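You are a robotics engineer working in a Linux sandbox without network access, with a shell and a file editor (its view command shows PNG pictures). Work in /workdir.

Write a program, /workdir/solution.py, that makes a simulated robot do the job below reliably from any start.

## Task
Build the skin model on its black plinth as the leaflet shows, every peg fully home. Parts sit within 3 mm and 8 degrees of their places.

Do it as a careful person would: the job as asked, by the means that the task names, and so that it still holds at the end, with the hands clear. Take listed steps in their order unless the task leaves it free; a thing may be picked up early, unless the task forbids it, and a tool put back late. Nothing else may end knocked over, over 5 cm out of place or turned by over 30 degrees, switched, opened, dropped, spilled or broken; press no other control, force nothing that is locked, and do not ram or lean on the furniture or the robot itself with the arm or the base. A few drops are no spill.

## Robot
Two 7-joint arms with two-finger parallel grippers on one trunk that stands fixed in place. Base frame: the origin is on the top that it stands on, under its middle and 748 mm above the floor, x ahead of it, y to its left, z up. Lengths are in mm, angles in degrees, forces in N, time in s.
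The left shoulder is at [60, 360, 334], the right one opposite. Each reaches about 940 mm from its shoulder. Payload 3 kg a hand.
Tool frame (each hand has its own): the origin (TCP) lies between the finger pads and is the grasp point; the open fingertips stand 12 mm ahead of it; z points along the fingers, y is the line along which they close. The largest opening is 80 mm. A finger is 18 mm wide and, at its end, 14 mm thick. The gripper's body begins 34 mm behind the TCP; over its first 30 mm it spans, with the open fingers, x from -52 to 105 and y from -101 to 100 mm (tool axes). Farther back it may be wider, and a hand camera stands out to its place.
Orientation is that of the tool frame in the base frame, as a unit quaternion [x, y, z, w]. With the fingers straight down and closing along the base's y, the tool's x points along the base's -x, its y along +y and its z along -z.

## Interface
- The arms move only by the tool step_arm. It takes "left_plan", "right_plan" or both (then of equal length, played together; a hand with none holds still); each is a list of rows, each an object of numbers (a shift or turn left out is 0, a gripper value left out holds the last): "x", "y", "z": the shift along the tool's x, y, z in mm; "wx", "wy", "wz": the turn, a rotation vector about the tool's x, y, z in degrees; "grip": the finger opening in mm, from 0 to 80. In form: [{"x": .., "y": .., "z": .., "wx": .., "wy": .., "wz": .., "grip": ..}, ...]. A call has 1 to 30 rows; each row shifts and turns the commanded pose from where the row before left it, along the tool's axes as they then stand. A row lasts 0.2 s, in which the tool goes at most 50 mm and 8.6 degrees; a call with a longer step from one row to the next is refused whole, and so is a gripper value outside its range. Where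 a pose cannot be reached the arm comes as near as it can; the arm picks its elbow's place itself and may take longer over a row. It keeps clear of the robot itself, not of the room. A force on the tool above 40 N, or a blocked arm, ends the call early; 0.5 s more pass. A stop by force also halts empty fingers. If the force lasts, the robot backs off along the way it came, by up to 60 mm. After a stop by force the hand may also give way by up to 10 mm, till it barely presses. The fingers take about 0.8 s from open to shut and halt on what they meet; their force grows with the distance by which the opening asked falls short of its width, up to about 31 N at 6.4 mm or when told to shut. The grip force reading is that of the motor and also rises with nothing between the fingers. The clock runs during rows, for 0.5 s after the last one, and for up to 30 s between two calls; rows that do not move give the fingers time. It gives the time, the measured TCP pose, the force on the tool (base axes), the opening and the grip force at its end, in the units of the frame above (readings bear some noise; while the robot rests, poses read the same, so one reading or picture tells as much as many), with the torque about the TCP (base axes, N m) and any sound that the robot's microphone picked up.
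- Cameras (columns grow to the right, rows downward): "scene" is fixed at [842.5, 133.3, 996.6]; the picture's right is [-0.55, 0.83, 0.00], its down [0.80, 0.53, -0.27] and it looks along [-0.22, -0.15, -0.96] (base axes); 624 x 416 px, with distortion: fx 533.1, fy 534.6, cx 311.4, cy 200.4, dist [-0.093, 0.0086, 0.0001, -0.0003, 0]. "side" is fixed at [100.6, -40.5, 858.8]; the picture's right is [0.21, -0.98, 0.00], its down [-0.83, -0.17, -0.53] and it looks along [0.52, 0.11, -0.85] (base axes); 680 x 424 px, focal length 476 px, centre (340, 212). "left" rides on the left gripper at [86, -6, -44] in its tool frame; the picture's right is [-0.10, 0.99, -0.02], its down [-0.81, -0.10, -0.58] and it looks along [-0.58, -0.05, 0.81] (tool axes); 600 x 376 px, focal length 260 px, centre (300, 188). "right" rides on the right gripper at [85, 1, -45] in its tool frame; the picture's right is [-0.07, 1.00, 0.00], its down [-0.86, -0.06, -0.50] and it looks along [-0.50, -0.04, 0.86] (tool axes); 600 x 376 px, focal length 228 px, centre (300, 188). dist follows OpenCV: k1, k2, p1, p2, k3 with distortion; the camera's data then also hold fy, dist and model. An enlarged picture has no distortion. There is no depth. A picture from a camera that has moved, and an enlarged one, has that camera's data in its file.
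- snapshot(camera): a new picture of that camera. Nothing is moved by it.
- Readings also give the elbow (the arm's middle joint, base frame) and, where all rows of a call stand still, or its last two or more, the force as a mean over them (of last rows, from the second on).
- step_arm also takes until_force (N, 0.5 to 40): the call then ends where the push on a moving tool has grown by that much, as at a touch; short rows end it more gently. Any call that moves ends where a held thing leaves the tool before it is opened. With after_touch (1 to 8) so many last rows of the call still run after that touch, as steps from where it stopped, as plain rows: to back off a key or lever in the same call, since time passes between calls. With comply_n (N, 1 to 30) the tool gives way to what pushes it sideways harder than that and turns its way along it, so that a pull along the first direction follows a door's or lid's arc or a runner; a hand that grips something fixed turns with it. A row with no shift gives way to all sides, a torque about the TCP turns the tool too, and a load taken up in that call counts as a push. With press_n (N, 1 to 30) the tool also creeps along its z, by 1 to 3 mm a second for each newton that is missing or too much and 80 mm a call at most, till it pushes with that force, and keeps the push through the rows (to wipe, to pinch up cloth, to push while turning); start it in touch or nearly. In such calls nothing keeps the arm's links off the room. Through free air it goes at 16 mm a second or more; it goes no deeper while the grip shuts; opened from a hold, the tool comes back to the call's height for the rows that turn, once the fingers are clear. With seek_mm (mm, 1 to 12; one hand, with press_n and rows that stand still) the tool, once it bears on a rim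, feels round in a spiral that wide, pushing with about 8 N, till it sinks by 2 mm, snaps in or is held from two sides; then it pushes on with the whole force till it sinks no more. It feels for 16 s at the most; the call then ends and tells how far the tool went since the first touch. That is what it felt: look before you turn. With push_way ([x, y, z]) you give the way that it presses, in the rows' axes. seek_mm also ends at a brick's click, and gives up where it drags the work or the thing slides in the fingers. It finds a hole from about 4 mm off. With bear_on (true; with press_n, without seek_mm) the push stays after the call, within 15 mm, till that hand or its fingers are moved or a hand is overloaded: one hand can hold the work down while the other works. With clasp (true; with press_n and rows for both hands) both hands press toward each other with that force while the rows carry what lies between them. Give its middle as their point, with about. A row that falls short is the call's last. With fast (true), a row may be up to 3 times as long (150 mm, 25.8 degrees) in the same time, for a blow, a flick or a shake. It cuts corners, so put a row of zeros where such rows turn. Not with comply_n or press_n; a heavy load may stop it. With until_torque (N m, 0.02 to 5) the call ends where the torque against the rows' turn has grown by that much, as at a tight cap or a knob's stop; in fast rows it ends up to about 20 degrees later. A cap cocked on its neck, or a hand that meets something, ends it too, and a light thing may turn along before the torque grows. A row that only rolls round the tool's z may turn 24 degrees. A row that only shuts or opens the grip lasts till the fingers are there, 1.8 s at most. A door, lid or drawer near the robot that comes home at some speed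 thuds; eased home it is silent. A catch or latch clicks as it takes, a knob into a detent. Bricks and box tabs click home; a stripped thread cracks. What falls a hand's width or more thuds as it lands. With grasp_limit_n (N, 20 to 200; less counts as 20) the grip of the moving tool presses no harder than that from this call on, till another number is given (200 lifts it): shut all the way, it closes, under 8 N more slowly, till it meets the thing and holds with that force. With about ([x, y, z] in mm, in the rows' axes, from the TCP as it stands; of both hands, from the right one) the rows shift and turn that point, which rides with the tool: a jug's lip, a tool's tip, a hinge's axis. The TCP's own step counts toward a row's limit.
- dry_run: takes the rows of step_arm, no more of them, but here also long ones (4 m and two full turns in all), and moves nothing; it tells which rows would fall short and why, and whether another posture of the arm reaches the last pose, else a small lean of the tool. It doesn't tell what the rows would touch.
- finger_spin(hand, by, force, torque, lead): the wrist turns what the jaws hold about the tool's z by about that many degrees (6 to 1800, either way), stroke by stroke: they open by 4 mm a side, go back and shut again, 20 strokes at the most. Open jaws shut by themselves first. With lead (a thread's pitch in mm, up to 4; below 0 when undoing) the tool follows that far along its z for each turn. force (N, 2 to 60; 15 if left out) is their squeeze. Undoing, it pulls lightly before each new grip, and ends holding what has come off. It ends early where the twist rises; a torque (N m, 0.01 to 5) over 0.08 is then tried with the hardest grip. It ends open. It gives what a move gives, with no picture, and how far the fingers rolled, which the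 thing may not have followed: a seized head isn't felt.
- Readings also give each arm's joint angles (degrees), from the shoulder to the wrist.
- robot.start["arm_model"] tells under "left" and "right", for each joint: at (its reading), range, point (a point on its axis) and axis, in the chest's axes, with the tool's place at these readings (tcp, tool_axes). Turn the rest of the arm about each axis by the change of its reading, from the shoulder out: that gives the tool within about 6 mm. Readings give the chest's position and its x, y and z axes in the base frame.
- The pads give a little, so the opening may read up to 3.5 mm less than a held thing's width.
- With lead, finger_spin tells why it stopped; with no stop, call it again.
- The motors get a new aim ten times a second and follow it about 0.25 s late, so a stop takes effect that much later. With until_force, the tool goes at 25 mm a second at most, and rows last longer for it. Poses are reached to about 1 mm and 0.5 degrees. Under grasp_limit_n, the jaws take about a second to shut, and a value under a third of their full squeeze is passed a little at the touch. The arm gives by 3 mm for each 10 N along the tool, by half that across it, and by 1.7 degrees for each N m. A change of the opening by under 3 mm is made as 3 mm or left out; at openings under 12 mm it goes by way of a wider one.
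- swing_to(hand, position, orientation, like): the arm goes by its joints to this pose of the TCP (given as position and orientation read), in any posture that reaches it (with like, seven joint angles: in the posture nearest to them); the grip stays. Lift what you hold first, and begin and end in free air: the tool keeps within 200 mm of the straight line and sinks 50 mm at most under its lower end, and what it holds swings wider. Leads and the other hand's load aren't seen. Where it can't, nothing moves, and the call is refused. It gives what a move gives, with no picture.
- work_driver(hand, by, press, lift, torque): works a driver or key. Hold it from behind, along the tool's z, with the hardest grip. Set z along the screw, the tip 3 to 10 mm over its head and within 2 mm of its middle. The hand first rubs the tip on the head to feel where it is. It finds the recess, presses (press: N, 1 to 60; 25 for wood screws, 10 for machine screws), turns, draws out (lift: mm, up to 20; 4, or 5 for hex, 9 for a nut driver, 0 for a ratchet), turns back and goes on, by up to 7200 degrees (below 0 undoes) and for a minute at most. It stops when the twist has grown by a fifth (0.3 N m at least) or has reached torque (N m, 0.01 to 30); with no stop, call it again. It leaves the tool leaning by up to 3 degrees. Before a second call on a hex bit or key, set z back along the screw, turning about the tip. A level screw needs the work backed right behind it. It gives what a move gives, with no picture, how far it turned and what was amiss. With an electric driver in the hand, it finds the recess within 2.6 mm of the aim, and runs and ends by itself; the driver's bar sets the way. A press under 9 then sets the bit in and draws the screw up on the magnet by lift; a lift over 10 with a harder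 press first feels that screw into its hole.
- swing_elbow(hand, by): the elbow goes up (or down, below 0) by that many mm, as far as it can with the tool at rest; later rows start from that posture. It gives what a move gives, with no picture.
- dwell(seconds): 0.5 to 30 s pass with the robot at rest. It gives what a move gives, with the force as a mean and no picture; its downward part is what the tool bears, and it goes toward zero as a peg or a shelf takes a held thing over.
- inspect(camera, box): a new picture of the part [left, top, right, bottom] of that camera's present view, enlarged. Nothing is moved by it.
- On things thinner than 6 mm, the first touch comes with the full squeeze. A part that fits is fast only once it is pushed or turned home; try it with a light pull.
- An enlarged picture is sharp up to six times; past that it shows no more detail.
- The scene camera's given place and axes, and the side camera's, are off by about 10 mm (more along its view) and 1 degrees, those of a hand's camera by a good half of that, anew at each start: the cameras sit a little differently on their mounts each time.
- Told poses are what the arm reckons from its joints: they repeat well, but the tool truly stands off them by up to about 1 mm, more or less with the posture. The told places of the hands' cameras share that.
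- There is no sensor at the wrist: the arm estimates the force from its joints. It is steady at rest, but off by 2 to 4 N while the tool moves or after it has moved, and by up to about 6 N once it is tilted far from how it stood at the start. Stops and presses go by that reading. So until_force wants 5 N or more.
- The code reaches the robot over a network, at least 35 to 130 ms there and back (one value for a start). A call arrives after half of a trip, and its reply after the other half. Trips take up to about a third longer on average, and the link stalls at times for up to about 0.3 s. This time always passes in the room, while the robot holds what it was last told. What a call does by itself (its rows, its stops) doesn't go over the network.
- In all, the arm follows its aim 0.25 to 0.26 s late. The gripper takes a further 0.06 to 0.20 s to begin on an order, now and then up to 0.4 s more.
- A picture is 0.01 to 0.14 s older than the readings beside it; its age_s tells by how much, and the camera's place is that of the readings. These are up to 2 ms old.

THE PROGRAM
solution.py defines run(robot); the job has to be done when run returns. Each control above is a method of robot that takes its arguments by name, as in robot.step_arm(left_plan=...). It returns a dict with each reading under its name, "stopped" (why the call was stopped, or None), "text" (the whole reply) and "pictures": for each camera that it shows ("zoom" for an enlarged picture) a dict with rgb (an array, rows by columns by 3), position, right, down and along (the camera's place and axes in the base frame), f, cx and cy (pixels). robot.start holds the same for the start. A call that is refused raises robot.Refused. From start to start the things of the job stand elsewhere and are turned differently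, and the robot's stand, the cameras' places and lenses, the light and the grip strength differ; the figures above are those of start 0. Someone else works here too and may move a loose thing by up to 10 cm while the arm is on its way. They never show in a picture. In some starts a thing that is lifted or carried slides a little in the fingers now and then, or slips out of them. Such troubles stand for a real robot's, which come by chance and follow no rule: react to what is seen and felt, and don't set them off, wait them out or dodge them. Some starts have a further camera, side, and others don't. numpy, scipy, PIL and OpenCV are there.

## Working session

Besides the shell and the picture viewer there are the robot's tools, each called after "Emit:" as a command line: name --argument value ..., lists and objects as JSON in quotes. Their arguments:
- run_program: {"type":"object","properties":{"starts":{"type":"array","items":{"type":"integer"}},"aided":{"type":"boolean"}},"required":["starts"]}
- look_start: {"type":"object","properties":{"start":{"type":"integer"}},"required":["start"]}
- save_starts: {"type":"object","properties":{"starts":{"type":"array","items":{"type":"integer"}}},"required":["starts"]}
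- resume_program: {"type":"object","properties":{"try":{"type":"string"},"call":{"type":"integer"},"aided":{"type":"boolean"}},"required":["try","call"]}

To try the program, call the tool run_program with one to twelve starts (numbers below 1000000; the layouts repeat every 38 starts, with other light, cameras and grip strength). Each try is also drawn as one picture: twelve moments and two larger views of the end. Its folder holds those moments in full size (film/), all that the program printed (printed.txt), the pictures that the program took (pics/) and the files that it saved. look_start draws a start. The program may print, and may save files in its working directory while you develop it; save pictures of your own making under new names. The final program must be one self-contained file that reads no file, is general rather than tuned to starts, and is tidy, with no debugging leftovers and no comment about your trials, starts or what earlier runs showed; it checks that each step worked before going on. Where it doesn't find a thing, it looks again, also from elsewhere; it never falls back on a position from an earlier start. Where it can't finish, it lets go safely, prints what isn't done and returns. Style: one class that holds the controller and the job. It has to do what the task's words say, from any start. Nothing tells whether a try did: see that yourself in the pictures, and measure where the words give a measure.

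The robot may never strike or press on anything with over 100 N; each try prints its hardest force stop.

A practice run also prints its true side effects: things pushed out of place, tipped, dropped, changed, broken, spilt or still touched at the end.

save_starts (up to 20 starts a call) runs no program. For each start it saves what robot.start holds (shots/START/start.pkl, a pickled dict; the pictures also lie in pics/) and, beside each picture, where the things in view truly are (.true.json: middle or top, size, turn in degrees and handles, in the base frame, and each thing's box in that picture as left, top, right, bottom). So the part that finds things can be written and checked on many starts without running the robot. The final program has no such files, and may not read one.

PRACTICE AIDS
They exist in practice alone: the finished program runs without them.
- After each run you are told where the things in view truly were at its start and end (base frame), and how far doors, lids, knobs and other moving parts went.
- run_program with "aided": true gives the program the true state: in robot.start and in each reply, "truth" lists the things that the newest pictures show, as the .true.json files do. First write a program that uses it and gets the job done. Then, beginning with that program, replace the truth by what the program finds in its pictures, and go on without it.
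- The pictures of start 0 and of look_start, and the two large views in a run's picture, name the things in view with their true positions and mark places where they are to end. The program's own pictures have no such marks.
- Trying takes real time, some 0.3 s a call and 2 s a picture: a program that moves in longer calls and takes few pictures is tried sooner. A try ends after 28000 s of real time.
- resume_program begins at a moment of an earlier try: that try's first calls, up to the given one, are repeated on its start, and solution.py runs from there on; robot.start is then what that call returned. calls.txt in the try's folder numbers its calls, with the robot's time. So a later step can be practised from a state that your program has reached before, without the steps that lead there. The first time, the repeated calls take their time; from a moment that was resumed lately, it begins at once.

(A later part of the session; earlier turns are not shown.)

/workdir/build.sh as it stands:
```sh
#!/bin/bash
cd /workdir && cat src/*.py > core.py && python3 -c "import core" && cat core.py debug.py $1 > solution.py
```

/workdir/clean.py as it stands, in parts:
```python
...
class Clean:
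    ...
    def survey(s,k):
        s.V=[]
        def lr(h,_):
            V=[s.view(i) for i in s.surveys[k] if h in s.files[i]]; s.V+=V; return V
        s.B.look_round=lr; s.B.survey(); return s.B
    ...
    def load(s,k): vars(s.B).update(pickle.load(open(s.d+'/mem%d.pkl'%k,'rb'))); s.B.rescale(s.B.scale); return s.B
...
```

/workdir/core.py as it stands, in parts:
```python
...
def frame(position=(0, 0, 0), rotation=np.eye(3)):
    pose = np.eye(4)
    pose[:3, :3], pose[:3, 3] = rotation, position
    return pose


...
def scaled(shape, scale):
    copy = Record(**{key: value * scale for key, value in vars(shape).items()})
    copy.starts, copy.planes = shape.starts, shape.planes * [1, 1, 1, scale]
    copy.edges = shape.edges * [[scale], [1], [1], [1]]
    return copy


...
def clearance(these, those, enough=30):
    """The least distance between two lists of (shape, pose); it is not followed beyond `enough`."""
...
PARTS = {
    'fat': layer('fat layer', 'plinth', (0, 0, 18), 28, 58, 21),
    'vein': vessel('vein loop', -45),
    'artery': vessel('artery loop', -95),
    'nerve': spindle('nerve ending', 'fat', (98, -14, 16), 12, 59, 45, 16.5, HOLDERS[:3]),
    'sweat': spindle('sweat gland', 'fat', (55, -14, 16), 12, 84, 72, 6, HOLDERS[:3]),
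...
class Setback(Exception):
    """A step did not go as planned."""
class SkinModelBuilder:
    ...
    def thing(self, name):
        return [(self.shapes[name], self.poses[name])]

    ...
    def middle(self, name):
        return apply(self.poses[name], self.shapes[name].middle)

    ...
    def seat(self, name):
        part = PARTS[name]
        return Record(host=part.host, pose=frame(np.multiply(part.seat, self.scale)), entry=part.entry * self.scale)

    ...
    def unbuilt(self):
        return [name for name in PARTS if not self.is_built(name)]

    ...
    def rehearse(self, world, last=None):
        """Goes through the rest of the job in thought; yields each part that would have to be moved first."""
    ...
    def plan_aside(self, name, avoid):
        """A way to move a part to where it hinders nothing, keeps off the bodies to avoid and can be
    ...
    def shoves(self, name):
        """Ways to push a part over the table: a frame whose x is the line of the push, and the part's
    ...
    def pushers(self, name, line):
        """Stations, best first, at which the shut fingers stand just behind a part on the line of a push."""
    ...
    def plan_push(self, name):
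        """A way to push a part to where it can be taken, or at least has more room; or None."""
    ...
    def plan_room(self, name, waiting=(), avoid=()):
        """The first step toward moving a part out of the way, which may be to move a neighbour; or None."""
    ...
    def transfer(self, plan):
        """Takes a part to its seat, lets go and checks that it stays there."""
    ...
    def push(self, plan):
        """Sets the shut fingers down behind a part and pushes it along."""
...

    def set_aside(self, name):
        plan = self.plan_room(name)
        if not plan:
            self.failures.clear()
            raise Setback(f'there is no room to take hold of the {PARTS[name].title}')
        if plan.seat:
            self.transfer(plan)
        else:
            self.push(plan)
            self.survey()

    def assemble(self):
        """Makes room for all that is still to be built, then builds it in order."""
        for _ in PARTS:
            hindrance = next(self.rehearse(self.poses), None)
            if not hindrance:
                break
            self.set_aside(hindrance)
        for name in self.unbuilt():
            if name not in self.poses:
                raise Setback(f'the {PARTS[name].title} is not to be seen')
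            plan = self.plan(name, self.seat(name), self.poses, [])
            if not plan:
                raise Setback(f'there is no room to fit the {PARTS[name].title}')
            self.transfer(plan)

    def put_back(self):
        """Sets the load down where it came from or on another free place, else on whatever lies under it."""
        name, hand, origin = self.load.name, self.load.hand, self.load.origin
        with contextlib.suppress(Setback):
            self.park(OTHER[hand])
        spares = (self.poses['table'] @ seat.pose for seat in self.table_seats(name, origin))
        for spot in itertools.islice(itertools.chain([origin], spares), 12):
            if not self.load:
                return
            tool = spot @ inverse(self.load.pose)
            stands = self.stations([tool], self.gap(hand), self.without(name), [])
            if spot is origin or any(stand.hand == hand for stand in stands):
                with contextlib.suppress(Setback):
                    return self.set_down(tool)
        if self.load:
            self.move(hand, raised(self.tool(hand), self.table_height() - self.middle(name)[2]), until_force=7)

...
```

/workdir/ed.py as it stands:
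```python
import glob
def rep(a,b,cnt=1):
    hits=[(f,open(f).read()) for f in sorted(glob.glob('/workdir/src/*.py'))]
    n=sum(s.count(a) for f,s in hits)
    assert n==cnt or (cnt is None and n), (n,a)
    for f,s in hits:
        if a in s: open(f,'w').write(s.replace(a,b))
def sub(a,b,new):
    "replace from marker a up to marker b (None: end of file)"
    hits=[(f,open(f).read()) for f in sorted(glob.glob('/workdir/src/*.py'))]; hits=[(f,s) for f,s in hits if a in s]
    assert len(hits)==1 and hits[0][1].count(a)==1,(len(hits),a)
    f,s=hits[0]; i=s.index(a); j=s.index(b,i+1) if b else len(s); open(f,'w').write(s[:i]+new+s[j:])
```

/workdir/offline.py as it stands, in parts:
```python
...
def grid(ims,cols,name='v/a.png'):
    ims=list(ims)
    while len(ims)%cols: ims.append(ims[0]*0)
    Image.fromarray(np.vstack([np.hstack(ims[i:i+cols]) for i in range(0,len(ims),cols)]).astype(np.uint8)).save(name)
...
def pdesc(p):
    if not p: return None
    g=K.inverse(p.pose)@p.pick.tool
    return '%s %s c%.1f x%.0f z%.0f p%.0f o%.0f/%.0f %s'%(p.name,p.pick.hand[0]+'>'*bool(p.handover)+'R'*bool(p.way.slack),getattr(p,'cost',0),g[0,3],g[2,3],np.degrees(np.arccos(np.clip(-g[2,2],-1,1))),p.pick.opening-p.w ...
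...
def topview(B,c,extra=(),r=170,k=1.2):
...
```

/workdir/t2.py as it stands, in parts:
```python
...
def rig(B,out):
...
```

```bash
cd /workdir; cat src/60_moving.py; cat src/30_pictures.py
```

```text
    # ------------------------------------------------------------ moving

    def command(self, control, **arguments):
        """Runs one control and keeps its readings; tells whether it ran to its end."""
        try:
            reply = control(**arguments)
        except self.robot.Refused as refusal:
            raise Setback(f'a move was refused: {refusal}') from refusal
        self.state.update(reply)
        if self.load:
            name, hand = self.load.name, self.load.hand
            self.poses[name] = self.tool(hand) @ self.load.pose
            if self.gap(hand) < 1.5 or 'left the tool' in (reply['stopped'] or ''):
                self.load = None
                del self.poses[name]
                raise Setback(f'the {PARTS[name].title} slipped out of the fingers')
        return not reply['stopped']

    def play(self, hand, rows, **options):
        return all(self.command(self.robot.step_arm, **{hand + '_plan': rows[i:i + 30]}, **options)
                   for i in range(0, len(rows), 30))

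    def set_grip(self, hand, opening):
        if abs(self.gap(hand) - opening) > 2:
            self.play(hand, [{'grip': float(min(opening, 80))}])

    def rows(self, hand, poses):
        poses = [self.tool(hand), *poses]
        steps = [inverse(a) @ b for a, b in zip(poses, poses[1:])]
        steps = [np.r_[step[:3, 3], np.degrees(rotation_between(UPRIGHT, step))].tolist() for step in steps]
        return [dict(zip(('x', 'y', 'z', 'wx', 'wy', 'wz'), step)) for step in steps]

    def move(self, hand, *targets, pace=40, **options):
        """Moves the tool in straight lines through the targets; tells whether nothing stopped it."""
        poses = [pose for a, b in zip([self.tool(hand), *targets], targets) for pose in between(a, b, pace)]
        return self.play(hand, self.rows(hand, poses), **options)

    def go(self, hand, *targets, **options):
        """A move that has to arrive."""
        if not self.move(hand, *targets, **options):
            raise Setback(f'the {hand} hand met something on its way')
        distance, angle = separation(self.tool(hand), targets[-1])
        if distance > 12 or angle > 5:
            raise Setback(f'the {hand} hand fell short of its aim')

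    def settle(self, hand, target):
        """Closes in on a pose near by until it is met exactly."""
        self.go(hand, target, until_force=12)
        for _ in range(5):
            distance, angle = separation(self.tool(hand), raised(target, 0.7 * (self.tool(hand) - target)[2, 3]))
            if distance < 0.4 and angle < 0.25:
                break
            tool = self.tool(hand)
            error = np.r_[(target - tool)[:3, 3], rotation_between(tool, target)]
            self.move(hand, nudged(tool, 0.65 * error, tool[:3, 3]))

    def overhead(self, tool, height=SWING_HEIGHT):
        """The pose lifted until all of the gripper is that high over the table."""
        floor = self.table_height() if 'table' in self.poses else 0
        return raised(tool, max(0, floor + height - height_range(gripper(tool, 80))[0]))

    def rise(self, hand):
        """Takes a hand straight up as far as it goes, and then aside if the other arm is in its way."""
        target = self.overhead(self.tool(hand))
        if target[2, 3] > self.tool(hand)[2, 3] + 15:
            self.move(hand, raised(self.tool(hand), 5), raised(self.tool(hand), 15), target)
        if target[2, 3] > self.tool(hand)[2, 3] + 15:
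            away = unit((self.tool(hand) - self.tool(OTHER[hand]))[:3, 3] * (1, 1, 0))
            self.move(hand, frame(50 * away) @ target, until_force=10)
        if target[2, 3] > self.tool(hand)[2, 3] + 15 and clearance(self.body(hand), self.things(), 60) < 60:
            raise Setback(f'the {hand} hand does not come clear')

    def swing(self, hand, tool, joints=None):
        """Takes an empty hand, high over everything, to above this pose."""
        self.rise(hand)
        tool, arm = self.overhead(tool), self.arms[hand]
        if max(separation(self.tool(hand), tool)) > 3:
            like = postures(arm, [tool]) if joints is None else reach(arm, [tool], [joints])
            if not self.command(self.robot.swing_to, hand=hand, position=tool[:3, 3].tolist(), like=like[0][0].tolist(),
                                orientation=Rotation.from_matrix(tool[:3, :3]).as_quat().tolist()):
                raise Setback(f'the {hand} arm was stopped in a swing')

    def park(self, hand):
        self.swing(hand, PARKING[hand])
        self.set_grip(hand, 80)

    def lower(self, hand, target):
        """Goes straight down: briskly over all things, then feeling its way."""
        top = self.overhead(target, 150)
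        if target[2, 3] + 5 < top[2, 3] < self.tool(hand)[2, 3]:
            self.go(hand, top, pace=30)
        self.go(hand, target, until_force=10)

    def routes(self, target):
        """Ways for the loaded hand to the target, just clear over all things.  The first bend so as to
        keep the load low, over open ground and away from the table's edge."""
        hand, name = self.load.hand, self.load.name
        inland, room = self.inland(), self.open_ground(name)
        ground = np.maximum(skyline(self.things(name), CARRY_ROOM[name]), self.table_height() + 26)
        bodies = gripper(UPRIGHT, self.gap(hand)) + [(self.shapes[name], self.load.pose)]
        skin = np.vstack([apply(pose, shape.skin) for shape, pose in bodies])

        def bent(line, bend):
            poses, bows = line.copy(), np.arange(1, len(bend) + 1)
            poses[:, :2, 3] += np.sin(np.outer(np.linspace(0, np.pi, len(line)), bows)) / bows @ bend
            points = skin @ np.swapaxes(poses[:, :3, :3], 1, 2) + poses[:, None, :3, 3]
            heights = poses[:, 2, 3] + (look_up(ground, points) - points[..., 2]).max(1)
            heights[[0, -1]] = np.maximum(heights, line[:, 2, 3])[[0, -1]]
            heights = np.minimum(np.maximum.accumulate(heights), np.maximum.accumulate(heights[::-1])[::-1])
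            poses[:, 2, 3] = ndimage.maximum_filter1d(heights, 3)
            places = (np.array([line[0], *poses, target]) @ self.load.pose @ frame(self.shapes[name].middle))[:, :3, 3]
            risk = 0.12 + np.exp(-look_up(inland, places) / (1.5 * np.maximum(places[:, 2] - self.table_height(), 1)))
            risk += 0.15 * np.exp(-look_up(room, places) / 30)
            lengths = np.linalg.norm(np.diff(places, axis=0), axis=1)
            return Record(cost=lengths @ (risk[1:] + risk[:-1]), bend=bend, poses=poses)

        for long_way in (False, True):
            line = np.array([self.tool(hand)] + between(self.tool(hand), target, 16, long_way))
            plain = [bent(line, np.array([(x, 0), (0, 0), (0, 0)])) for x in (0, 60, -60, 120)]
            best = min(plain, key=lambda route: route.cost)
            for size in np.linspace(70, 5, 250):
                other = bent(line, best.bend + self.rng.normal(size=(3, 2)) * size)
                best = min(best, other, key=lambda route: route.cost)
            yield from (route.poses for route in [best, *plain])

    def can_follow(self, hand, route):
        """Whether an arm can go along a route and leave upward from its end."""
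        arm, way_out = self.arms[hand], between(route[-1], self.overhead(route[-1]), 40)
        for joints, margin in follow(arm, self.joints(hand), [*route, *way_out]):
            if margin < 0.3 or clearance(limb(arm, joints)[WRIST], self.things(), 0) < 0:
                return False
        rows = self.rows(hand, route[::-1 - len(route) // 30][::-1])
        return 'would fall short' not in self.robot.dry_run(**{hand + '_plan': rows})['text']

    def carry(self, target):
        """Lifts the load and takes it, clear over all that is on the way, to the tool's target."""
        hand = self.load.hand
        route = next((route for route in self.routes(target) if self.can_follow(hand, route)), None)
        if route is None:
            raise Setback(f'there is no way to carry the {PARTS[self.load.name].title}')
        self.go(hand, raised(self.tool(hand), min(15, route[0][2, 3] - self.tool(hand)[2, 3])), until_force=12)
        self.go(hand, *route)
        if route[-1][2, 3] > target[2, 3] + 1:
            self.go(hand, target, until_force=10)


# ---------------------------------------------------------------- pictures

# Hue, saturation and brightness, with the bare table as neutral and of brightness 1.
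COLOURS = {
    'board': ((160, 225), (0.12, 0.48), (0.5, 9)),
    'plinth': ((-90, 400), (-1, 0.35), (-1, 0.56)),
    'fat': ((35, 62), (0.33, 2), (0.3, 9)),
    'dermis': ((-38, 19), (0.15, 0.45), (0.25, 9)),
    'epidermis': ((-3, 31), (0.28, 0.66), (0.15, 9)),
    'horny': ((13, 54), (0.11, 0.4), (0.3, 9)),
    'artery': ((-18, 11), (0.42, 2), (0.15, 9)),
    'vein': ((208, 238), (0.44, 2), (0.2, 9)),
    'nerve': ((-90, 400), (-1, 0.15), (0.5, 9)),
    'sweat': ((125, 175), (0.32, 2), (0.2, 9)),
    'follicle': ((256, 302), (0.26, 2), (0.25, 9)),
    'oil': ((18, 40), (0.52, 2), (0.25, 9)),
    'hair': ((-90, 400), (-1, 0.45), (-1, 0.85)),
    'table': ((-90, 400), (-1, 0.12), (0.48, 9)),
}
TINTS = [(1, 1, 1), (1, 1, 1), (1, 1.03, 0.96), (1, 0.97, 1.04)]
PROFILE = 22        # the most steps that are taken to either side of an edge


def read_camera(picture):
    axes = Rotation.from_matrix(np.array([picture['right'], picture['down'], picture['along']]).T)
    return Record(pose=frame(picture['position'], axes.as_matrix()), f=float(picture['f']),
                  centre=np.array([picture['cx'], picture['cy']]) - 0.5, size=np.array(picture['rgb'].shape[1::-1]))


def develop(view, white):
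    """Prepares a picture: `tones` for finding edges, `hsv` for telling colours."""
    rgb = view.rgb.astype(np.float32)
    soft = cv2.GaussianBlur(rgb, (0, 0), 0.7)
    red, green, blue = soft.transpose(2, 0, 1)
    view.tones = np.dstack([rgb.mean(2) + 25, 1.5 * (red - green), 1.2 * (blue - green)])
    view.hsv = cv2.cvtColor(soft / white.astype(np.float32), cv2.COLOR_RGB2HSV)
    view.hsv[..., 0] = (view.hsv[..., 0] + 50) % 360 - 50
    view.masks = {}


def grain(view):
    """For each pixel, the direction across the edge there as a vector at twice its angle, up to 1 long."""
    if 'grain' not in view.masks:
        size = view.f / 250
        tones = cv2.GaussianBlur(view.tones, (0, 0), 0.7 * size)
        down, right = np.array(np.gradient(tones, axis=(0, 1))) / tones[..., :1] * np.float32(size)
        doubled = np.dstack([(right ** 2 - down ** 2).sum(2), 2 * (right * down).sum(2)])
        slope = np.linalg.norm(doubled, axis=2) ** 0.5
        crest = slope - cv2.morphologyEx(slope, cv2.MORPH_OPEN, np.ones((2 * int(1.5 * size) + 1,) * 2, np.uint8))
        sharpness = np.clip(3 * (crest - 0.7 * np.median(slope)) / (slope + 0.02), 0, 1)
        view.masks['grain'] = unit(doubled) * sharpness[..., None]
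    return view.masks['grain']


def colour_mask(view, name):
    """How well each pixel has the thing's colour, from 0 to 255."""
    if name not in view.masks:
        mask = 255
        for channel, (low, high), soft in zip(view.hsv.transpose(2, 0, 1), COLOURS[name], (8, 0.08, 0.14)):
            mask = mask * np.clip(np.minimum(channel - low, high - channel) / soft + 0.5, 0, 1)
        brightness, width = view.hsv[..., 2], 2 * int(view.f / 32) + 1
        if name == 'hair':          # a thin streak that is darker than both its sides
            beside = cv2.morphologyEx(brightness, cv2.MORPH_CLOSE, np.ones((width, width), np.uint8))
            mask = mask * np.clip((0.85 - brightness / (beside + 1e-3)) / 0.15, 0, 1)
        if name == 'nerve':         # as pale as the table, but never far from an edge
            edges = np.linalg.norm(cv2.GaussianBlur(grain(view), (0, 0), width / 16), axis=2) > 0.3
            mask = mask * cv2.dilate(np.uint8(edges), np.ones((width, width), np.uint8))
        view.masks[name] = mask.astype(np.uint8)
    return view.masks[name]


def project(view, points):
    """Pixels of the points, their depths, and which of them lie in the picture."""
    local = apply(inverse(view.pose), points)
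    depth = np.maximum(local[..., 2], 1)
    pixels = view.f * local[..., :2] / depth[..., None] + view.centre
    return pixels, depth, (depth > 20) & (pixels > 3).all(-1) & (pixels < view.size - 4).all(-1)


def sample(image, pixels):
    flat = pixels.reshape(len(pixels), -1, 2).astype(np.float32)
    values = cv2.remap(image, flat, None, cv2.INTER_LINEAR, borderMode=cv2.BORDER_REPLICATE)
    return values.reshape(pixels.shape[:-1] + image.shape[2:]).astype(np.float32)


def in_sight(view, points, screens):
    seen = project(view, points)[2]
    for shape, pose in view.screens + screens:
        if seen.any():
            margin = 2 if shape is PALM or shape is FINGER else -0.7
            seen[seen] = ~screened(shape, pose, points[seen], view.pose[:3, 3], margin)
    return seen


def visible_edges(view, shape, pose, screens):
    """Points on the shape's edges that show in the view, the edges' directions (with the shape on
    their one and same side) and which of them lie on its silhouette."""
    points, directions, left, right = shape.edges.transpose(1, 0, 2)
    rays = unit(apply(inverse(pose), view.pose[:3, 3]) - points)
    facing = np.array([(left * rays).sum(1), (right * rays).sum(1)])
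    bend = (left * right).sum(1)
    rim = facing[0] * facing[1] < 0
    across = np.cross(rays, directions)
    keep = (rim | (facing.min(0) > 0.08) & ((bend < 0.8) | (bend > 0.9999))) & (np.linalg.norm(across, axis=1) > 0.2)
    directions = directions * np.where((across * (left + right)).sum(1) < 0, -1, 1)[:, None]
    points, directions, rim = apply(pose, points[keep]), directions[keep] @ pose[:3, :3].T, rim[keep]
    seen = in_sight(view, points, screens)
    seen[seen] = ~screened(shape, pose, points[seen], view.pose[:3, 3], -0.06)
    return points[seen], directions[seen], rim[seen]


def match_edges(view, name, shape, pose, screens, span):
    """Seeks the picture's edges up to `span` mm beside the shape's.  Gives the edge points, the
    directions across them, the size of a pixel there, how far that way the likeliest edge lies and its
    strength, and as a `profile` in steps of `stride` how likely an edge is at each distance."""
    points, directions, rim = visible_edges(view, shape, pose, screens)
    if len(points) < 4:
        return None
    across = unit(np.cross(view.pose[:3, 3] - points, directions))
    pixels = project(view, points)[0]
    along = unit(project(view, points + 0.1 * directions)[0] - pixels)
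    shift = (project(view, points + 0.1 * across)[0] - pixels) * 10
    shift -= along * (shift * along).sum(1, keepdims=True)
    pixel = 1 / np.linalg.norm(shift, axis=1)
    count = int(np.clip(np.median(span / pixel) / 0.7, 4, PROFILE))
    stride, steps = np.maximum(span, 2.2 * pixel) / count, np.arange(-count - 3, count + 4)
    lines = pixels[:, None] + (stride[:, None] * steps)[..., None] * shift[:, None]
    tones = sample(view.tones, lines[:, :, None] + along[:, None, None] * [[-1.2], [0], [1.2]]).mean(2)
    slope = np.linalg.norm(tones[:, 3:-1] - tones[:, 1:-3], axis=2)
    before, peak, after = slope[:, :-2], slope[:, 1:-1], slope[:, 2:]
    strength = np.clip(np.log(50 * peak / tones[:, 3:-3, 0] + 1e-6) / 2.5, 0, 1.5) * (peak >= before) * (peak > after)
    colour = sample(colour_mask(view, name), lines) / 255 if name in COLOURS else np.zeros(lines.shape[:2])
    colour_ends = np.clip(colour[:, :-6] + colour[:, 1:-5] - colour[:, 5:-1] - colour[:, 6:], -0.3, 1.5)
    merit = strength * (0.6 + colour_ends * rim[:, None])
    best = np.arange(len(points)), (merit * np.exp(-0.9 * (steps[3:-3] / count) ** 2)).argmax(1)
    fraction = np.clip(0.5 * (after - before)[best] / np.maximum((2 * peak - before - after)[best], 1e-6), -0.5, 0.5)
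    return Record(points=points, across=across, rim=rim, pixel=pixel, offset=(best[1] - count + fraction) * stride,
                  strength=np.minimum(strength[best] * 2, 1), stride=stride,
                  profile=np.pad(np.sqrt(merit), ((0, 0), (PROFILE - count + 1,) * 2)))


def effect(match, axes):
    """How far each matched edge moves across itself for a shift along, or a turn about, the axes."""
    return np.c_[match.across @ axes[:3, :3], np.cross(match.points - axes[:3, 3], match.across) @ axes[:3, :3]]


def outline_match(views, profile, places, axis):
    """How well the views show a turned shape's outline, given as (height, radius) pairs, at each place."""
    total, count = np.zeros(len(places)), np.full(len(places), 1.5)
    height, radius = np.float32(profile[1:] + profile[:-1]).T / 2
    rise, swell = np.float32(profile[1:] - profile[:-1]).T
    for view in views:
        pixels, _, seen = project(view, places)
        seen[seen] = gripper_mask(view)[tuple(pixels[seen, ::-1].astype(int).T)]
        for chunk in np.array_split(np.flatnonzero(seen), seen.sum() // 5000 + 1) if seen.any() else ():
            side = np.cross(axis, unit(places[chunk] - view.pose[:3, 3]))
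            centre, up, out = (np.complex64(project(view, places[chunk] + way)[0] @ [[1], [1j]])
                               for way in (0, axis, unit(side)))
            flanks = []
            for way in (out - centre, centre - out):
                spots, run = centre + height * (up - centre) + radius * way, rise * (up - centre) + swell * way
                edges = sample(grain(view), np.dstack([spots.real, spots.imag])).view(np.complex64)[..., 0]
                flanks.append(-(edges * np.exp(-2j * np.angle(run))).real)
            weight = np.linalg.norm(side, axis=1)
            total[chunk] += weight * (np.minimum(*flanks) + sum(flanks)).mean(1) / 3
            count[chunk] += weight
    return total / count


def gripper_mask(view):
    """1 where the view is free of both grippers."""
    if 'free' not in view.masks:
        grid = np.stack(np.meshgrid(*(np.arange(2, n, 4) for n in view.size)), -1)
        rays = unit(np.dstack([(grid - view.centre) / view.f, np.ones(grid.shape[:2])])).reshape(-1, 3)
        hidden = sum(screened(shape, pose, apply(view.pose, 330 * rays), view.pose[:3, 3], 3)
                     for shape, pose in view.screens)
        view.masks['free'] = cv2.resize(np.uint8(hidden == 0).reshape(grid.shape[:2]), tuple(view.size))
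    return view.masks['free']


# The space over the table in which things are sought, as a grid indexed by z, y, x.
CELL, GRID_ORIGIN, GRID_SIZE = 2.5, np.array([200, -680, -20]), (256, 544)


def grid_points(cells, height):
    return np.c_[np.asarray(cells)[:, ::-1] * CELL + GRID_ORIGIN[:2], np.full(len(cells), height)]


def look_up(grid, points):
    """The values of a grid over the table at these points."""
    cells = np.clip((points - GRID_ORIGIN)[..., :2] / CELL + 0.5, 0, np.subtract(GRID_SIZE, 1)).astype(int)
    x, y = np.moveaxis(cells, -1, 0)
    return grid[y, x]


def skyline(bodies, margin):
    """For each cell, the height of the (shape, pose) pairs there, all grown by the margin."""
    heights = np.full(GRID_SIZE[::-1], -99.0)
    spots = grid_points(np.argwhere(heights), -99)
    for shape, pose in bodies:
        near = np.flatnonzero(np.hypot(*(spots - apply(pose, shape.middle)).T[:2]) < shape.radius + 2 * margin)
        enter, leave = crossing(shape, apply(inverse(pose), spots[near]), pose[2, :3], margin)
        heights.flat[near] = np.maximum(heights.flat[near], np.where(enter < leave, leave, 0).max(1) - 99)
    return heights


def grid_to_pixels(view, height):
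    camera = np.array([[view.f, 0, view.centre[0]], [0, view.f, view.centre[1]], [0, 0, 1]]) @ inverse(view.pose)[:3]
    return camera @ [[CELL, 0, GRID_ORIGIN[0]], [0, CELL, GRID_ORIGIN[1]], [0, 0, height], [0, 0, 1]]


def agreement(views, name, heights, table=None):
    """For each cell at these heights, the share of the views that show the colour there.  Where
    the floor has that colour too, the views count only as far as the given table reaches."""
    votes = np.zeros((len(heights), GRID_SIZE[1], GRID_SIZE[0], 2), np.uint16)
    for view in views:
        layers = np.dstack([colour_mask(view, name) * gripper_mask(view), 255 * gripper_mask(view)])
        rows = np.arange(view.size[1])
        layers[view.pose[2, 2] + view.pose[2, 1] * (rows - view.centre[1]) / view.f > -0.3] = 0
        if table is not None:
            floor = cv2.warpPerspective(np.uint8(table), grid_to_pixels(view, 0), tuple(view.size)) == 0
            coloured, all_floor = layers[floor].sum(0)
            layers[floor] *= coloured < 0.12 * all_floor
        for level, height in zip(votes, heights):
            level += cv2.warpPerspective(layers, grid_to_pixels(view, height), GRID_SIZE,
                                         flags=cv2.INTER_LINEAR | cv2.WARP_INVERSE_MAP)
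    return np.divide(votes[..., 0], np.maximum(votes[..., 1], 600), dtype=np.float32)


def triangulated_features(views):
    """Places of the printed details that show in two views."""
    finder, places = cv2.SIFT_create(900, contrastThreshold=0.025), [np.zeros((0, 3))]
    features = []
    for view in views:
        spots, looks = finder.detectAndCompute(cv2.cvtColor(view.rgb, cv2.COLOR_RGB2GRAY), None)
        if len(spots) > 2:
            pixels = np.array([spot.pt for spot in spots])
            rays = np.c_[(pixels - view.centre) / view.f, np.ones(len(spots))] @ view.pose[:3, :3].T
            features.append((view.pose[:3, 3], unit(rays), looks))
    for (eye_a, rays_a, looks_a), (eye_b, rays_b, looks_b) in itertools.combinations(features, 2):
        pairs = [m for m, n in cv2.BFMatcher().knnMatch(looks_a, looks_b, k=2) if m.distance < 0.75 * n.distance]
        a, b = rays_a[[m.queryIdx for m in pairs]], rays_b[[m.trainIdx for m in pairs]]
        normal, base = np.cross(a, b), eye_b - eye_a
        good = (np.linalg.norm(normal, axis=1) > 0.15) & (np.abs(unit(normal) @ base) < 1.5)
        distance = (np.cross(base, b[good]) * normal[good]).sum(1) / (normal[good] ** 2).sum(1)
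        places.append(eye_a + a[good] * distance[:, None])
    return np.vstack(places)
```

```bash
cd /workdir; cat > a.py <<'E'
from ed import *
sub("    def set_aside(self, name):","    def put_back(self):",'''    def set_aside(self, name):
        """Takes a step toward getting a part out of the way, or into reach; tells whether there is one."""
        plan = self.plan_room(name)
        if plan and plan.seat:
            self.transfer(plan)
        elif plan:
            self.push(plan)
            self.survey()
        return bool(plan)

    def make_room(self):
        """Moves the parts that would hinder the rest of the job; tells whether none of them is left."""
        hemmed_in = set()
        for _ in PARTS:
            hindrance = next((name for name in self.rehearse(self.poses) if name not in hemmed_in), None)
            if not hindrance:
                return not hemmed_in
            if not self.set_aside(hindrance):
                hemmed_in.add(hindrance)
        return False

    def assemble(self):
        """Builds in order all that is left, making room as early as that can be done."""
        roomy = self.make_room()
        while self.unbuilt():
            name = self.unbuilt()[0]
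            if name not in self.poses:
                raise Setback(f'the {PARTS[name].title} is not to be seen')
            plan = self.plan(name, self.seat(name), self.poses, [])
            if not plan:
                self.failures.clear()
                raise Setback(f'there is no room to fit the {PARTS[name].title}')
            self.transfer(plan)
            roomy = roomy or self.make_room()

''')
E
python3 a.py; ./build.sh; cp core.py solution.py; cat > a.py <<'E'
from clean import *
from t2 import sim
C=Clean('025_start28'); ims=[]
for k in range(5):
    B=C.load(k); ims.append(topview(B,B.middle('horny') if k==0 else c,r=200,k=1)); c=B.middle('horny') if k==0 else c
    print(k,{n:B.middle(n)[:2].round().tolist() for n in K.PARTS if n in B.poses})
B=C.load(0); ims.append(topview(B,np.array([520,0]),r=500,k=.4))
grid(ims,3)
E
python3 a.py; cat runs/025_start28/printed.txt | uniq -c | head
```

```text
0 {'fat': [528.0, -353.0], 'vein': [543.0, 162.0], 'artery': [543.0, 220.0], 'nerve': [490.0, 206.0], 'sweat': [569.0, 184.0], 'follicle': [421.0, 321.0], 'oil': [356.0, 273.0], 'hair': [432.0, 185.0], 'dermis': [477.0, -212.0], 'epidermis': [451.0, -10.0], 'horny': [343.0, 117.0]}
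1 {'fat': [527.0, -354.0], 'vein': [543.0, 162.0], 'artery': [543.0, 220.0], 'nerve': [490.0, 206.0], 'sweat': [568.0, 184.0], 'follicle': [421.0, 322.0], 'oil': [355.0, 274.0], 'hair': [431.0, 185.0], 'dermis': [477.0, -212.0], 'epidermis': [397.0, 27.0], 'horny': [343.0, 117.0]}
2 {'fat': [527.0, -354.0], 'vein': [542.0, 162.0], 'artery': [543.0, 220.0], 'nerve': [490.0, 206.0], 'sweat': [569.0, 184.0], 'follicle': [421.0, 321.0], 'oil': [355.0, 274.0], 'hair': [432.0, 185.0], 'dermis': [477.0, -212.0], 'epidermis': [396.0, 27.0], 'horny': [344.0, 167.0]}
3 {'fat': [528.0, -354.0], 'vein': [543.0, 162.0], 'artery': [543.0, 220.0], 'nerve': [490.0, 206.0], 'sweat': [569.0, 184.0], 'follicle': [421.0, 321.0], 'oil': [355.0, 273.0], 'hair': [432.0, 185.0], 'dermis': [477.0, -213.0], 'epidermis': [397.0, 27.0], 'horny': [344.0, 179.0]}
4 {'fat': [528.0, -353.0], 'vein': [543.0, 162.0], 'artery': [543.0, 220.0], 'nerve': [490.0, 206.0], 'sweat': [569.0, 184.0], 'follicle': [421.0, 321.0], 'oil': [355.0, 273.0], 'hair': [432.0, 185.0], 'dermis': [477.0, -212.0], 'epidermis': [582.0, 434.0], 'horny': [344.0, 179.0]}
      1 Looking again, as the epidermis layer is no longer where it was.
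     24 Looking again, as there is no room to take hold of the horny layer.
      1 Not fitted: fat layer, vein loop, artery loop, nerve ending, sweat gland, hair follicle, oil gland, hair shaft, dermis block, epidermis layer, horny layer
```

View /workdir/v/a.png

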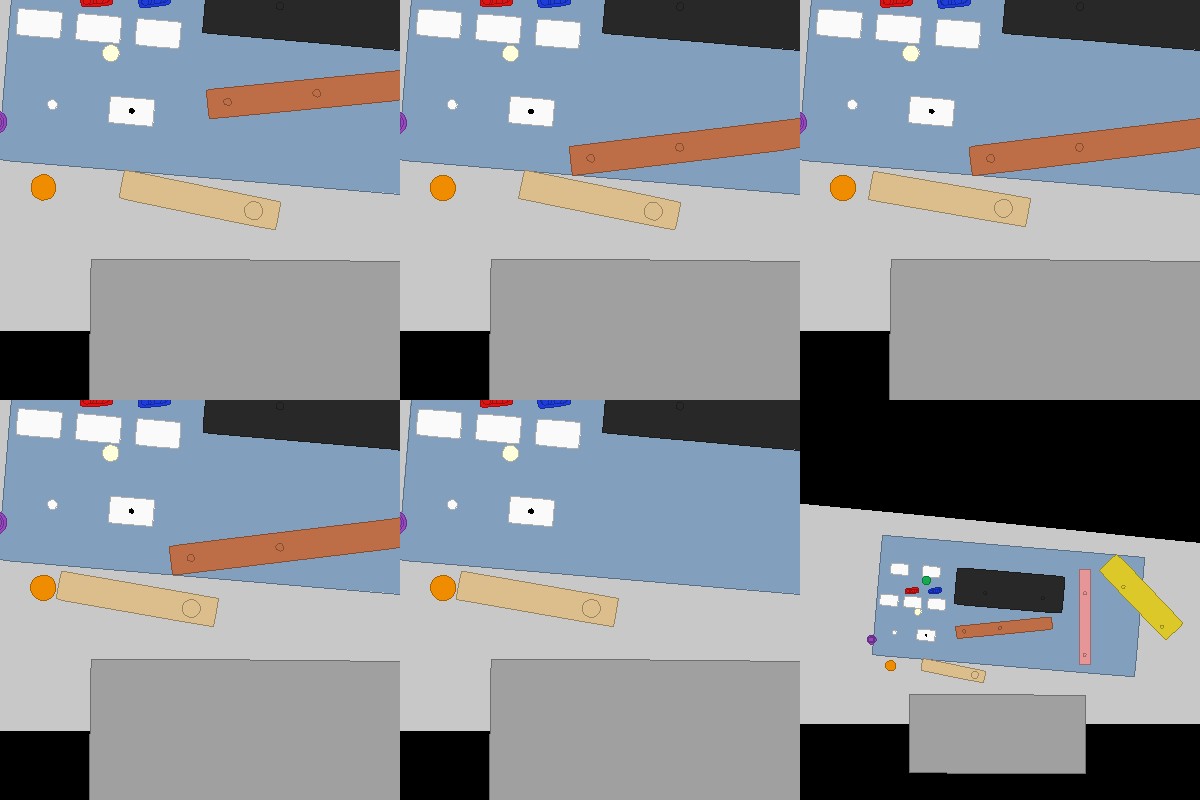

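```bash
cd /workdir; cat > t11.py <<'E'
from clean import *
from t2 import *
C=Clean('025_start28'); k=int(sys.argv[1]); B=C.load(k)
class P(list):
    def append(s,x): print('%.0f'%(time.time()-t),x,flush=True)
t=time.time(); out=P(); rig(B,out); sa=B.set_aside
def f(n):
    r=sa(n); print('%.0f'%(time.time()-t),'aside',n,r,len(B.unbuilt()),flush=True); return r
B.set_aside=f
try: B.assemble()
except K.Setback as e: print('FAIL',e)
print('done',B.unbuilt(),'%.0f'%(time.time()-t))
E
(timeout 550 python3 t11.py 0 > /tmp/o0 2>&1 &  timeout 550 python3 t11.py 4 > /tmp/o4 2>&1; wait); cat /tmp/o0; echo; cat /tmp/o4
```

```text
18 epidermis l c0.4 x0 z16 p0 o16/16 ->[593. 432.]
18 aside epidermis True 11
55 PUSH horny l [ 3. 53.] off0 z2
55 aside horny True 11
97 PUSH horny r [ 1. 15.] off0 z2
97 aside horny True 11
272 aside horny False 11
454 aside horny False 10

176 aside horny False 11
359 aside horny False 10
542 aside horny False 9
```

```bash
cd /workdir; grep -n "KNUCKLE\|^LEAFLET\|^PALM\|^FINGER\|^TABLE" src/*.py; cat > a.py <<'E'
from clean import *
from t2 import *
C=Clean('025_start28'); B=C.load(4)
sur=[(K.scaled(K.KNUCKLE,1.8),K.frame(B.middle('horny')))]
print({n:round(K.clearance(sur,B.thing(n))) for n in K.PARTS})
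t=time.time(); p=B.plan_aside('oil',sur); print(pdesc(p),time.time()-t,flush=True)
t=time.time(); p=B.plan_push('horny'); print(p,time.time()-t,flush=True)
t=time.time(); p=B.plan_aside('horny',()); print(pdesc(p),time.time()-t,flush=True)
del B.poses['oil']
t=time.time(); p=B.plan_push('horny'); print(p and (p.end-p.start.tool)[:3,3],time.time()-t,flush=True)
E
timeout 550 python3 a.py
```

```text
src/10_geometry.py:236:LEAFLET = solid([np.vstack([box((-195, 0), (-220, 220), (0,)), box((-195, -150), (-220, 220), (266,))])], 8)
src/10_geometry.py:237:TABLE = solid([slab(3000, 3000, -60)], 3000)
src/20_arm.py:10:PALM = solid([np.vstack([box((-20, 20), (-103, 103), (-34,)), box((-24, 24), (-103, 103), (-110,)),
src/20_arm.py:17:FINGER = solid([np.vstack([box((-9, 9), (0, 14.5), (-7, 9)), box((-6.5, 6.5), (0, 14.5), (12,))]),
src/20_arm.py:20:KNUCKLE = solid([np.vstack([circle(0, 0, z, radius, 8)
src/20_arm.py:22:HUB = scaled(KNUCKLE, 0.64)
src/20_arm.py:98:    return [(KNUCKLE, frame(place)) for place in places] + hubs
src/70_planning.py:328:        surroundings = [(scaled(KNUCKLE, 1.8), frame(self.middle(name)))]
{'fat': 30, 'vein': 30, 'artery': 30, 'nerve': 20, 'sweat': 30, 'follicle': 30, 'oil': -38, 'hair': -36, 'dermis': 30, 'epidermis': 30, 'horny': -103}
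oil l c11.6 x-0 z15 p0 o16/16 {'horny'} 141.15272283554077
None 0.77219557762146
None 28.309197187423706
[ 9.11 52.21  0.  ] 10.70109248161316
```

```bash
cd /workdir; cat why.py; cat > a.py <<'E'
from clean import *
from t2 import *
C=Clean('025_start28'); B=C.load(4)
t=time.time(); p=B.plan_push('oil'); print(p and ((p.end-p.start.tool)[:3,3],p.merit),time.time()-t,flush=True)
for line,m in list(B.shoves('oil'))[:12]:
    P=B.pushers('oil',line); print(line[:2,0].round(2),len(P),[round(s.cost,1) for s in P[:3]],list(m))
w=dict(B.poses)
for n in list(K.PARTS)[:6]: w[n]=w[B.seat(n).host]@B.seat(n).pose
print(pdesc(B.plan('oil',B.seat('oil'),w,[])),pdesc(B.plan('oil',B.seat('oil'),w,list(K.PARTS)[7:])))
E
timeout 550 python3 a.py
```

```text
from t2 import *
from collections import Counter
def why(B,n):
    others=B.without(n); C=Counter(); near=[]
    print(n,'tilt',np.degrees(np.arcsin(B.poses[n][2,:2])),'to leaflet',K.apply(K.inverse(B.poses['leaflet']),B.middle(n)))
    for w in B.grips(n,B.poses[n],True):
        for t in w.tools:
            pr={m:K.clearance([(K.PALM,t)],B.thing(m),25)-4 for m in others}
            fr={m:K.clearance(K.gripper(t,w.width+8)[1:]+K.gripper(t,w.width)[1:],B.thing(m),8)-1.2 for m in others}
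            bad={'P'+m:round(v) for m,v in pr.items() if v<0}|{'F'+m:round(v,1) for m,v in fr.items() if v<0}
            if not bad or min(bad.values())>-25:
                info=[]
                for h in K.HANDS:
                    (j,),(m,)=K.postures(B.arms[h],[t]); info.append((round(m),round(B.elbow_room(h,j,B.things(n)))))
                near.append((min(bad.values(),default=0),'c%.1f w%.0f x%.0f'%(w.cost,w.width,w.grip[0,3]),t[:2,0].round(1),t[:2,2].round(1),{k:float(v) for k,v in bad.items()},info))
    for x in sorted(near,key=lambda o:-o[0])[:14]: print(*x[1:])
if __name__=='__main__':
    why(marked(sys.argv[1]),sys.argv[2])
None 5.504602432250977
[-0.16  0.99] 0 [] [12, 24, 36, 50]
[-0.64  0.77] 0 [] [12, 24, 36, 50]
[-0.94  0.35] 0 [] [12, 24, 36, 50]
[-0.99 -0.16] 0 [] [12, 24, 36, 50]
[-0.77 -0.64] 0 [] [12, 24, 36, 50]
[-0.35 -0.94] 29 [np.float64(4.3), np.float64(4.3), np.float64(4.3)] [12, 24, 36, 50]
[ 0.16 -0.99] 12 [np.float64(9.0), np.float64(9.0), np.float64(9.1)] [12, 24, 36, 50]
[ 0.64 -0.77] 30 [np.float64(5.9), np.float64(6.5), np.float64(6.7)] [12, 24, 36, 50]
[ 0.94 -0.35] 40 [np.float64(6.3), np.float64(6.4), np.float64(6.6)] [12, 24, 36, 50]
[0.99 0.16] 43 [np.float64(7.5), np.float64(7.6), np.float64(7.8)] [12, 24, 36, 50]
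[0.77 0.64] 23 [np.float64(9.6), np.float64(9.8), np.float64(10.0)] [12, 24, 36, 50]
[0.35 0.94] 0 [] [12, 24, 36, 50]
None oil l c12.1 x-0 z15 p12 o16/16 {'horny'}
```

```bash
cd /workdir; sed -n 95,175p src/10_geometry.py; cat mc.py
```

```text
    return np.c_[x + radius * np.cos(angle), y + radius * np.sin(angle), np.full(count, z)]


def lathe(*profile, x=0, y=0):
    """A convex solid of revolution, from (height, radius) pairs."""
    return np.vstack([circle(x, y, z, radius) for z, radius in profile])


def stud(x, y, z):
    return lathe((z - 1, 3.9), (z + 6.3, 3.9), (z + 8, 2.7), x=x, y=y)


def peg(x=0):
    return lathe((0, 2.7), (1.6, 3.85), (13, 3.85), x=x)


def vessel_loop():
    rings = [apply(frame((0, 0, 57.2)) @ turn('y', -a), circle(10, 0, 0, 3.5)) for a in range(0, 181, 30)]
    bar = [lathe((12, 0.6), (12.45, 1.35), (13.2, 1.8), (16.8, 1.8), (17.55, 1.35), (18, 0.6), x=x, y=y)
           for x in (-14.2, 14.2) for y in (-4.2, 4.2)]
    return ([peg(-10), peg(10), np.vstack(bar)] + [lathe((17, 3.5), (57.2, 3.5), x=x) for x in (-10, 10)]
            + [np.vstack(pair) for pair in zip(rings, rings[1:])])


def depth_outside(shape, points):
    """How far the points (in the shape's own frame) lie outside it, at the least."""
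    heights = points @ shape.planes[:, :3].T + shape.planes[:, 3]
    return np.maximum.reduceat(heights, shape.starts, axis=-1).min(-1)


def solid(pieces, spacing, holes=()):
    """A shape made of convex pieces.  Each row of `edges` is a point on an edge, the edge's
    direction and the normals of the two faces that meet there; hole mouths count as edges."""
    planes, edges = [], []
    for corners in pieces:
        hull = ConvexHull(corners)
        planes.append(np.unique(hull.equations.round(5), axis=0))
        for i, neighbours in enumerate(hull.neighbors):
            for k, j in enumerate(neighbours):
                left, right = hull.equations[i, :3], hull.equations[j, :3]
                if j > i and left @ right < 0.9999:
                    a, b = corners[np.delete(hull.simplices[i], k)]
                    count = max(1, round(np.linalg.norm(b - a) / spacing))
                    points = a + np.outer((np.arange(count) + 0.5) / count, b - a)
                    edges.append(np.c_[points, np.tile(np.r_[unit(b - a), left, right], (count, 1))])
    for hole in holes:
        rim, up = circle(*hole), np.array([0, 0, 1 if hole[2] else -1])
        edges.append(np.c_[rim, unit(np.cross(up, rim - hole[:3])), np.tile(up, (len(rim), 2))])
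    edges, corners = np.vstack(edges).reshape(-1, 4, 3), np.vstack(pieces)
    low, high = corners.min(0), corners.max(0)
    shape = Record(edges=edges, planes=np.vstack(planes), low=low, high=high, size=high - low,
                   starts=np.cumsum([0] + [len(p) for p in planes[:-1]]), middle=(low + high) / 2,
                   radius=np.linalg.norm(high - low) / 2, corners=corners[ConvexHull(corners).vertices])
    points, _, left, right = edges.transpose(1, 0, 2)
    seam = np.minimum(*(depth_outside(shape, points + side * (left - right)) for side in (0.3, -0.3))) < -0.1
    shape.edges, skin = edges[~seam], np.vstack([corners, points])
    shape.skin = skin[np.unique((skin / 3).round(), axis=0, return_index=True)[1]]
    cloud = np.random.default_rng(0).uniform(low - 7, high + 7, (12000, 3))
    depth = np.concatenate([depth_outside(shape, some) for some in np.split(cloud, 12)])
    shape.inner, shape.halo = cloud[abs(depth + 3.2) < 2][:90], cloud[abs(depth - 5.5) < 1.5][:90]
    return shape


def scaled(shape, scale):
    copy = Record(**{key: value * scale for key, value in vars(shape).items()})
    copy.starts, copy.planes = shape.starts, shape.planes * [1, 1, 1, scale]
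    copy.edges = shape.edges * [[scale], [1], [1], [1]]
    return copy


def height_range(bodies):
    """The lowest and the highest point of a list of (shape, pose)."""
    heights = np.concatenate([apply(pose, shape.corners)[:, 2] for shape, pose in bodies])
    return heights.min(), heights.max()


def clearance(these, those, enough=30):
    """The least distance between two lists of (shape, pose); it is not followed beyond `enough`."""
    def balls(bodies):
        return np.reshape([[*apply(pose, shape.middle), shape.radius] for shape, pose in bodies], (-1, 4))

from t2 import *
F=firsts()
def scene(seed):
    g=np.random.default_rng(seed); s,d=F[g.integers(len(F))]; R=Run(d); B=R.at(R.marks[0][1],R.marks[0][2])
    names=list(K.PARTS); n=names[seed%11]
    for m in names[:seed%11]: st=B.seat(m); B.poses[m]=B.poses[st.host]@st.pose
    for m in ('horny','epidermis'):
        if m!=n and m in B.poses and not B.is_built(m) and g.random()<.6: del B.poses[m]
    sh=B.shapes[n]; B.bare=B.bare|(B.table&(K.skyline([(B.shapes[m],p) for m,p in R.marks[0][2]['poses'].items() if m in K.PARTS],25)>-50))
    while 1:
        rest=K.turn('x',g.choice([0,0,0,90,-90,180])) if n in K.LAYERS or n=='oil' else K.turn('x',90)
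        if n=='fat' and abs(rest[2,2])<.5: continue
        if n not in K.LAYERS and n!='oil':
            rest=min((K.turn('x',a) for a in np.arange(78,102,.5)),key=lambda r:-K.apply(r,sh.corners-sh.middle)[:,2].min())
        P=B.poses['plinth']@K.frame((g.uniform(-230,380),g.uniform(-110,260),0)); P=K.frame(P[:3,3])@K.turn('z',g.uniform(0,360) if g.random()<.6 else 90+180*g.integers(2)+g.normal()*12)@rest@K.frame(-sh.middle)
        on=(abs(K.apply(K.inverse(B.poses['board'])@P,sh.middle)[:2])<B.shapes['board'].high[:2]).all()
        P=K.raised(P,B.table_height()+on*8*B.scale-K.height_range([(sh,P)])[0]); B.poses[n]=P
        c=K.clearance(B.thing(n),B.things(n,'board','table'))
        if 0<c<20 and K.clearance([(sh,K.raised(P,1.5))],B.thing('board'))>0: return B,n,s
if __name__=='__main__':
  for seed in map(int,sys.argv[1:]):
    B,n,s=scene(seed); t=time.time(); out=[]; rig(B,out); up=B.poses[n][2,2]
    try:
        for k in range(7):
            p=B.plan(n,B.seat(n),B.poses,[m for m in B.unbuilt() if m!=n])
            if p and not p.in_way: out.append('OK c%.0f'%p.cost); break
            B.set_aside(min(p.in_way) if p else n)
        else: out.append('FAIL loop')
    except K.Setback as e: out.append('FAIL '+str(e)[35:])
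    print(seed,n,'up%.0f'%up,'%.0fs'%(time.time()-t),'; '.join(o if o[0] in 'POF' else ' '.join(o.split()[:2]) for o in out),flush=True)
```

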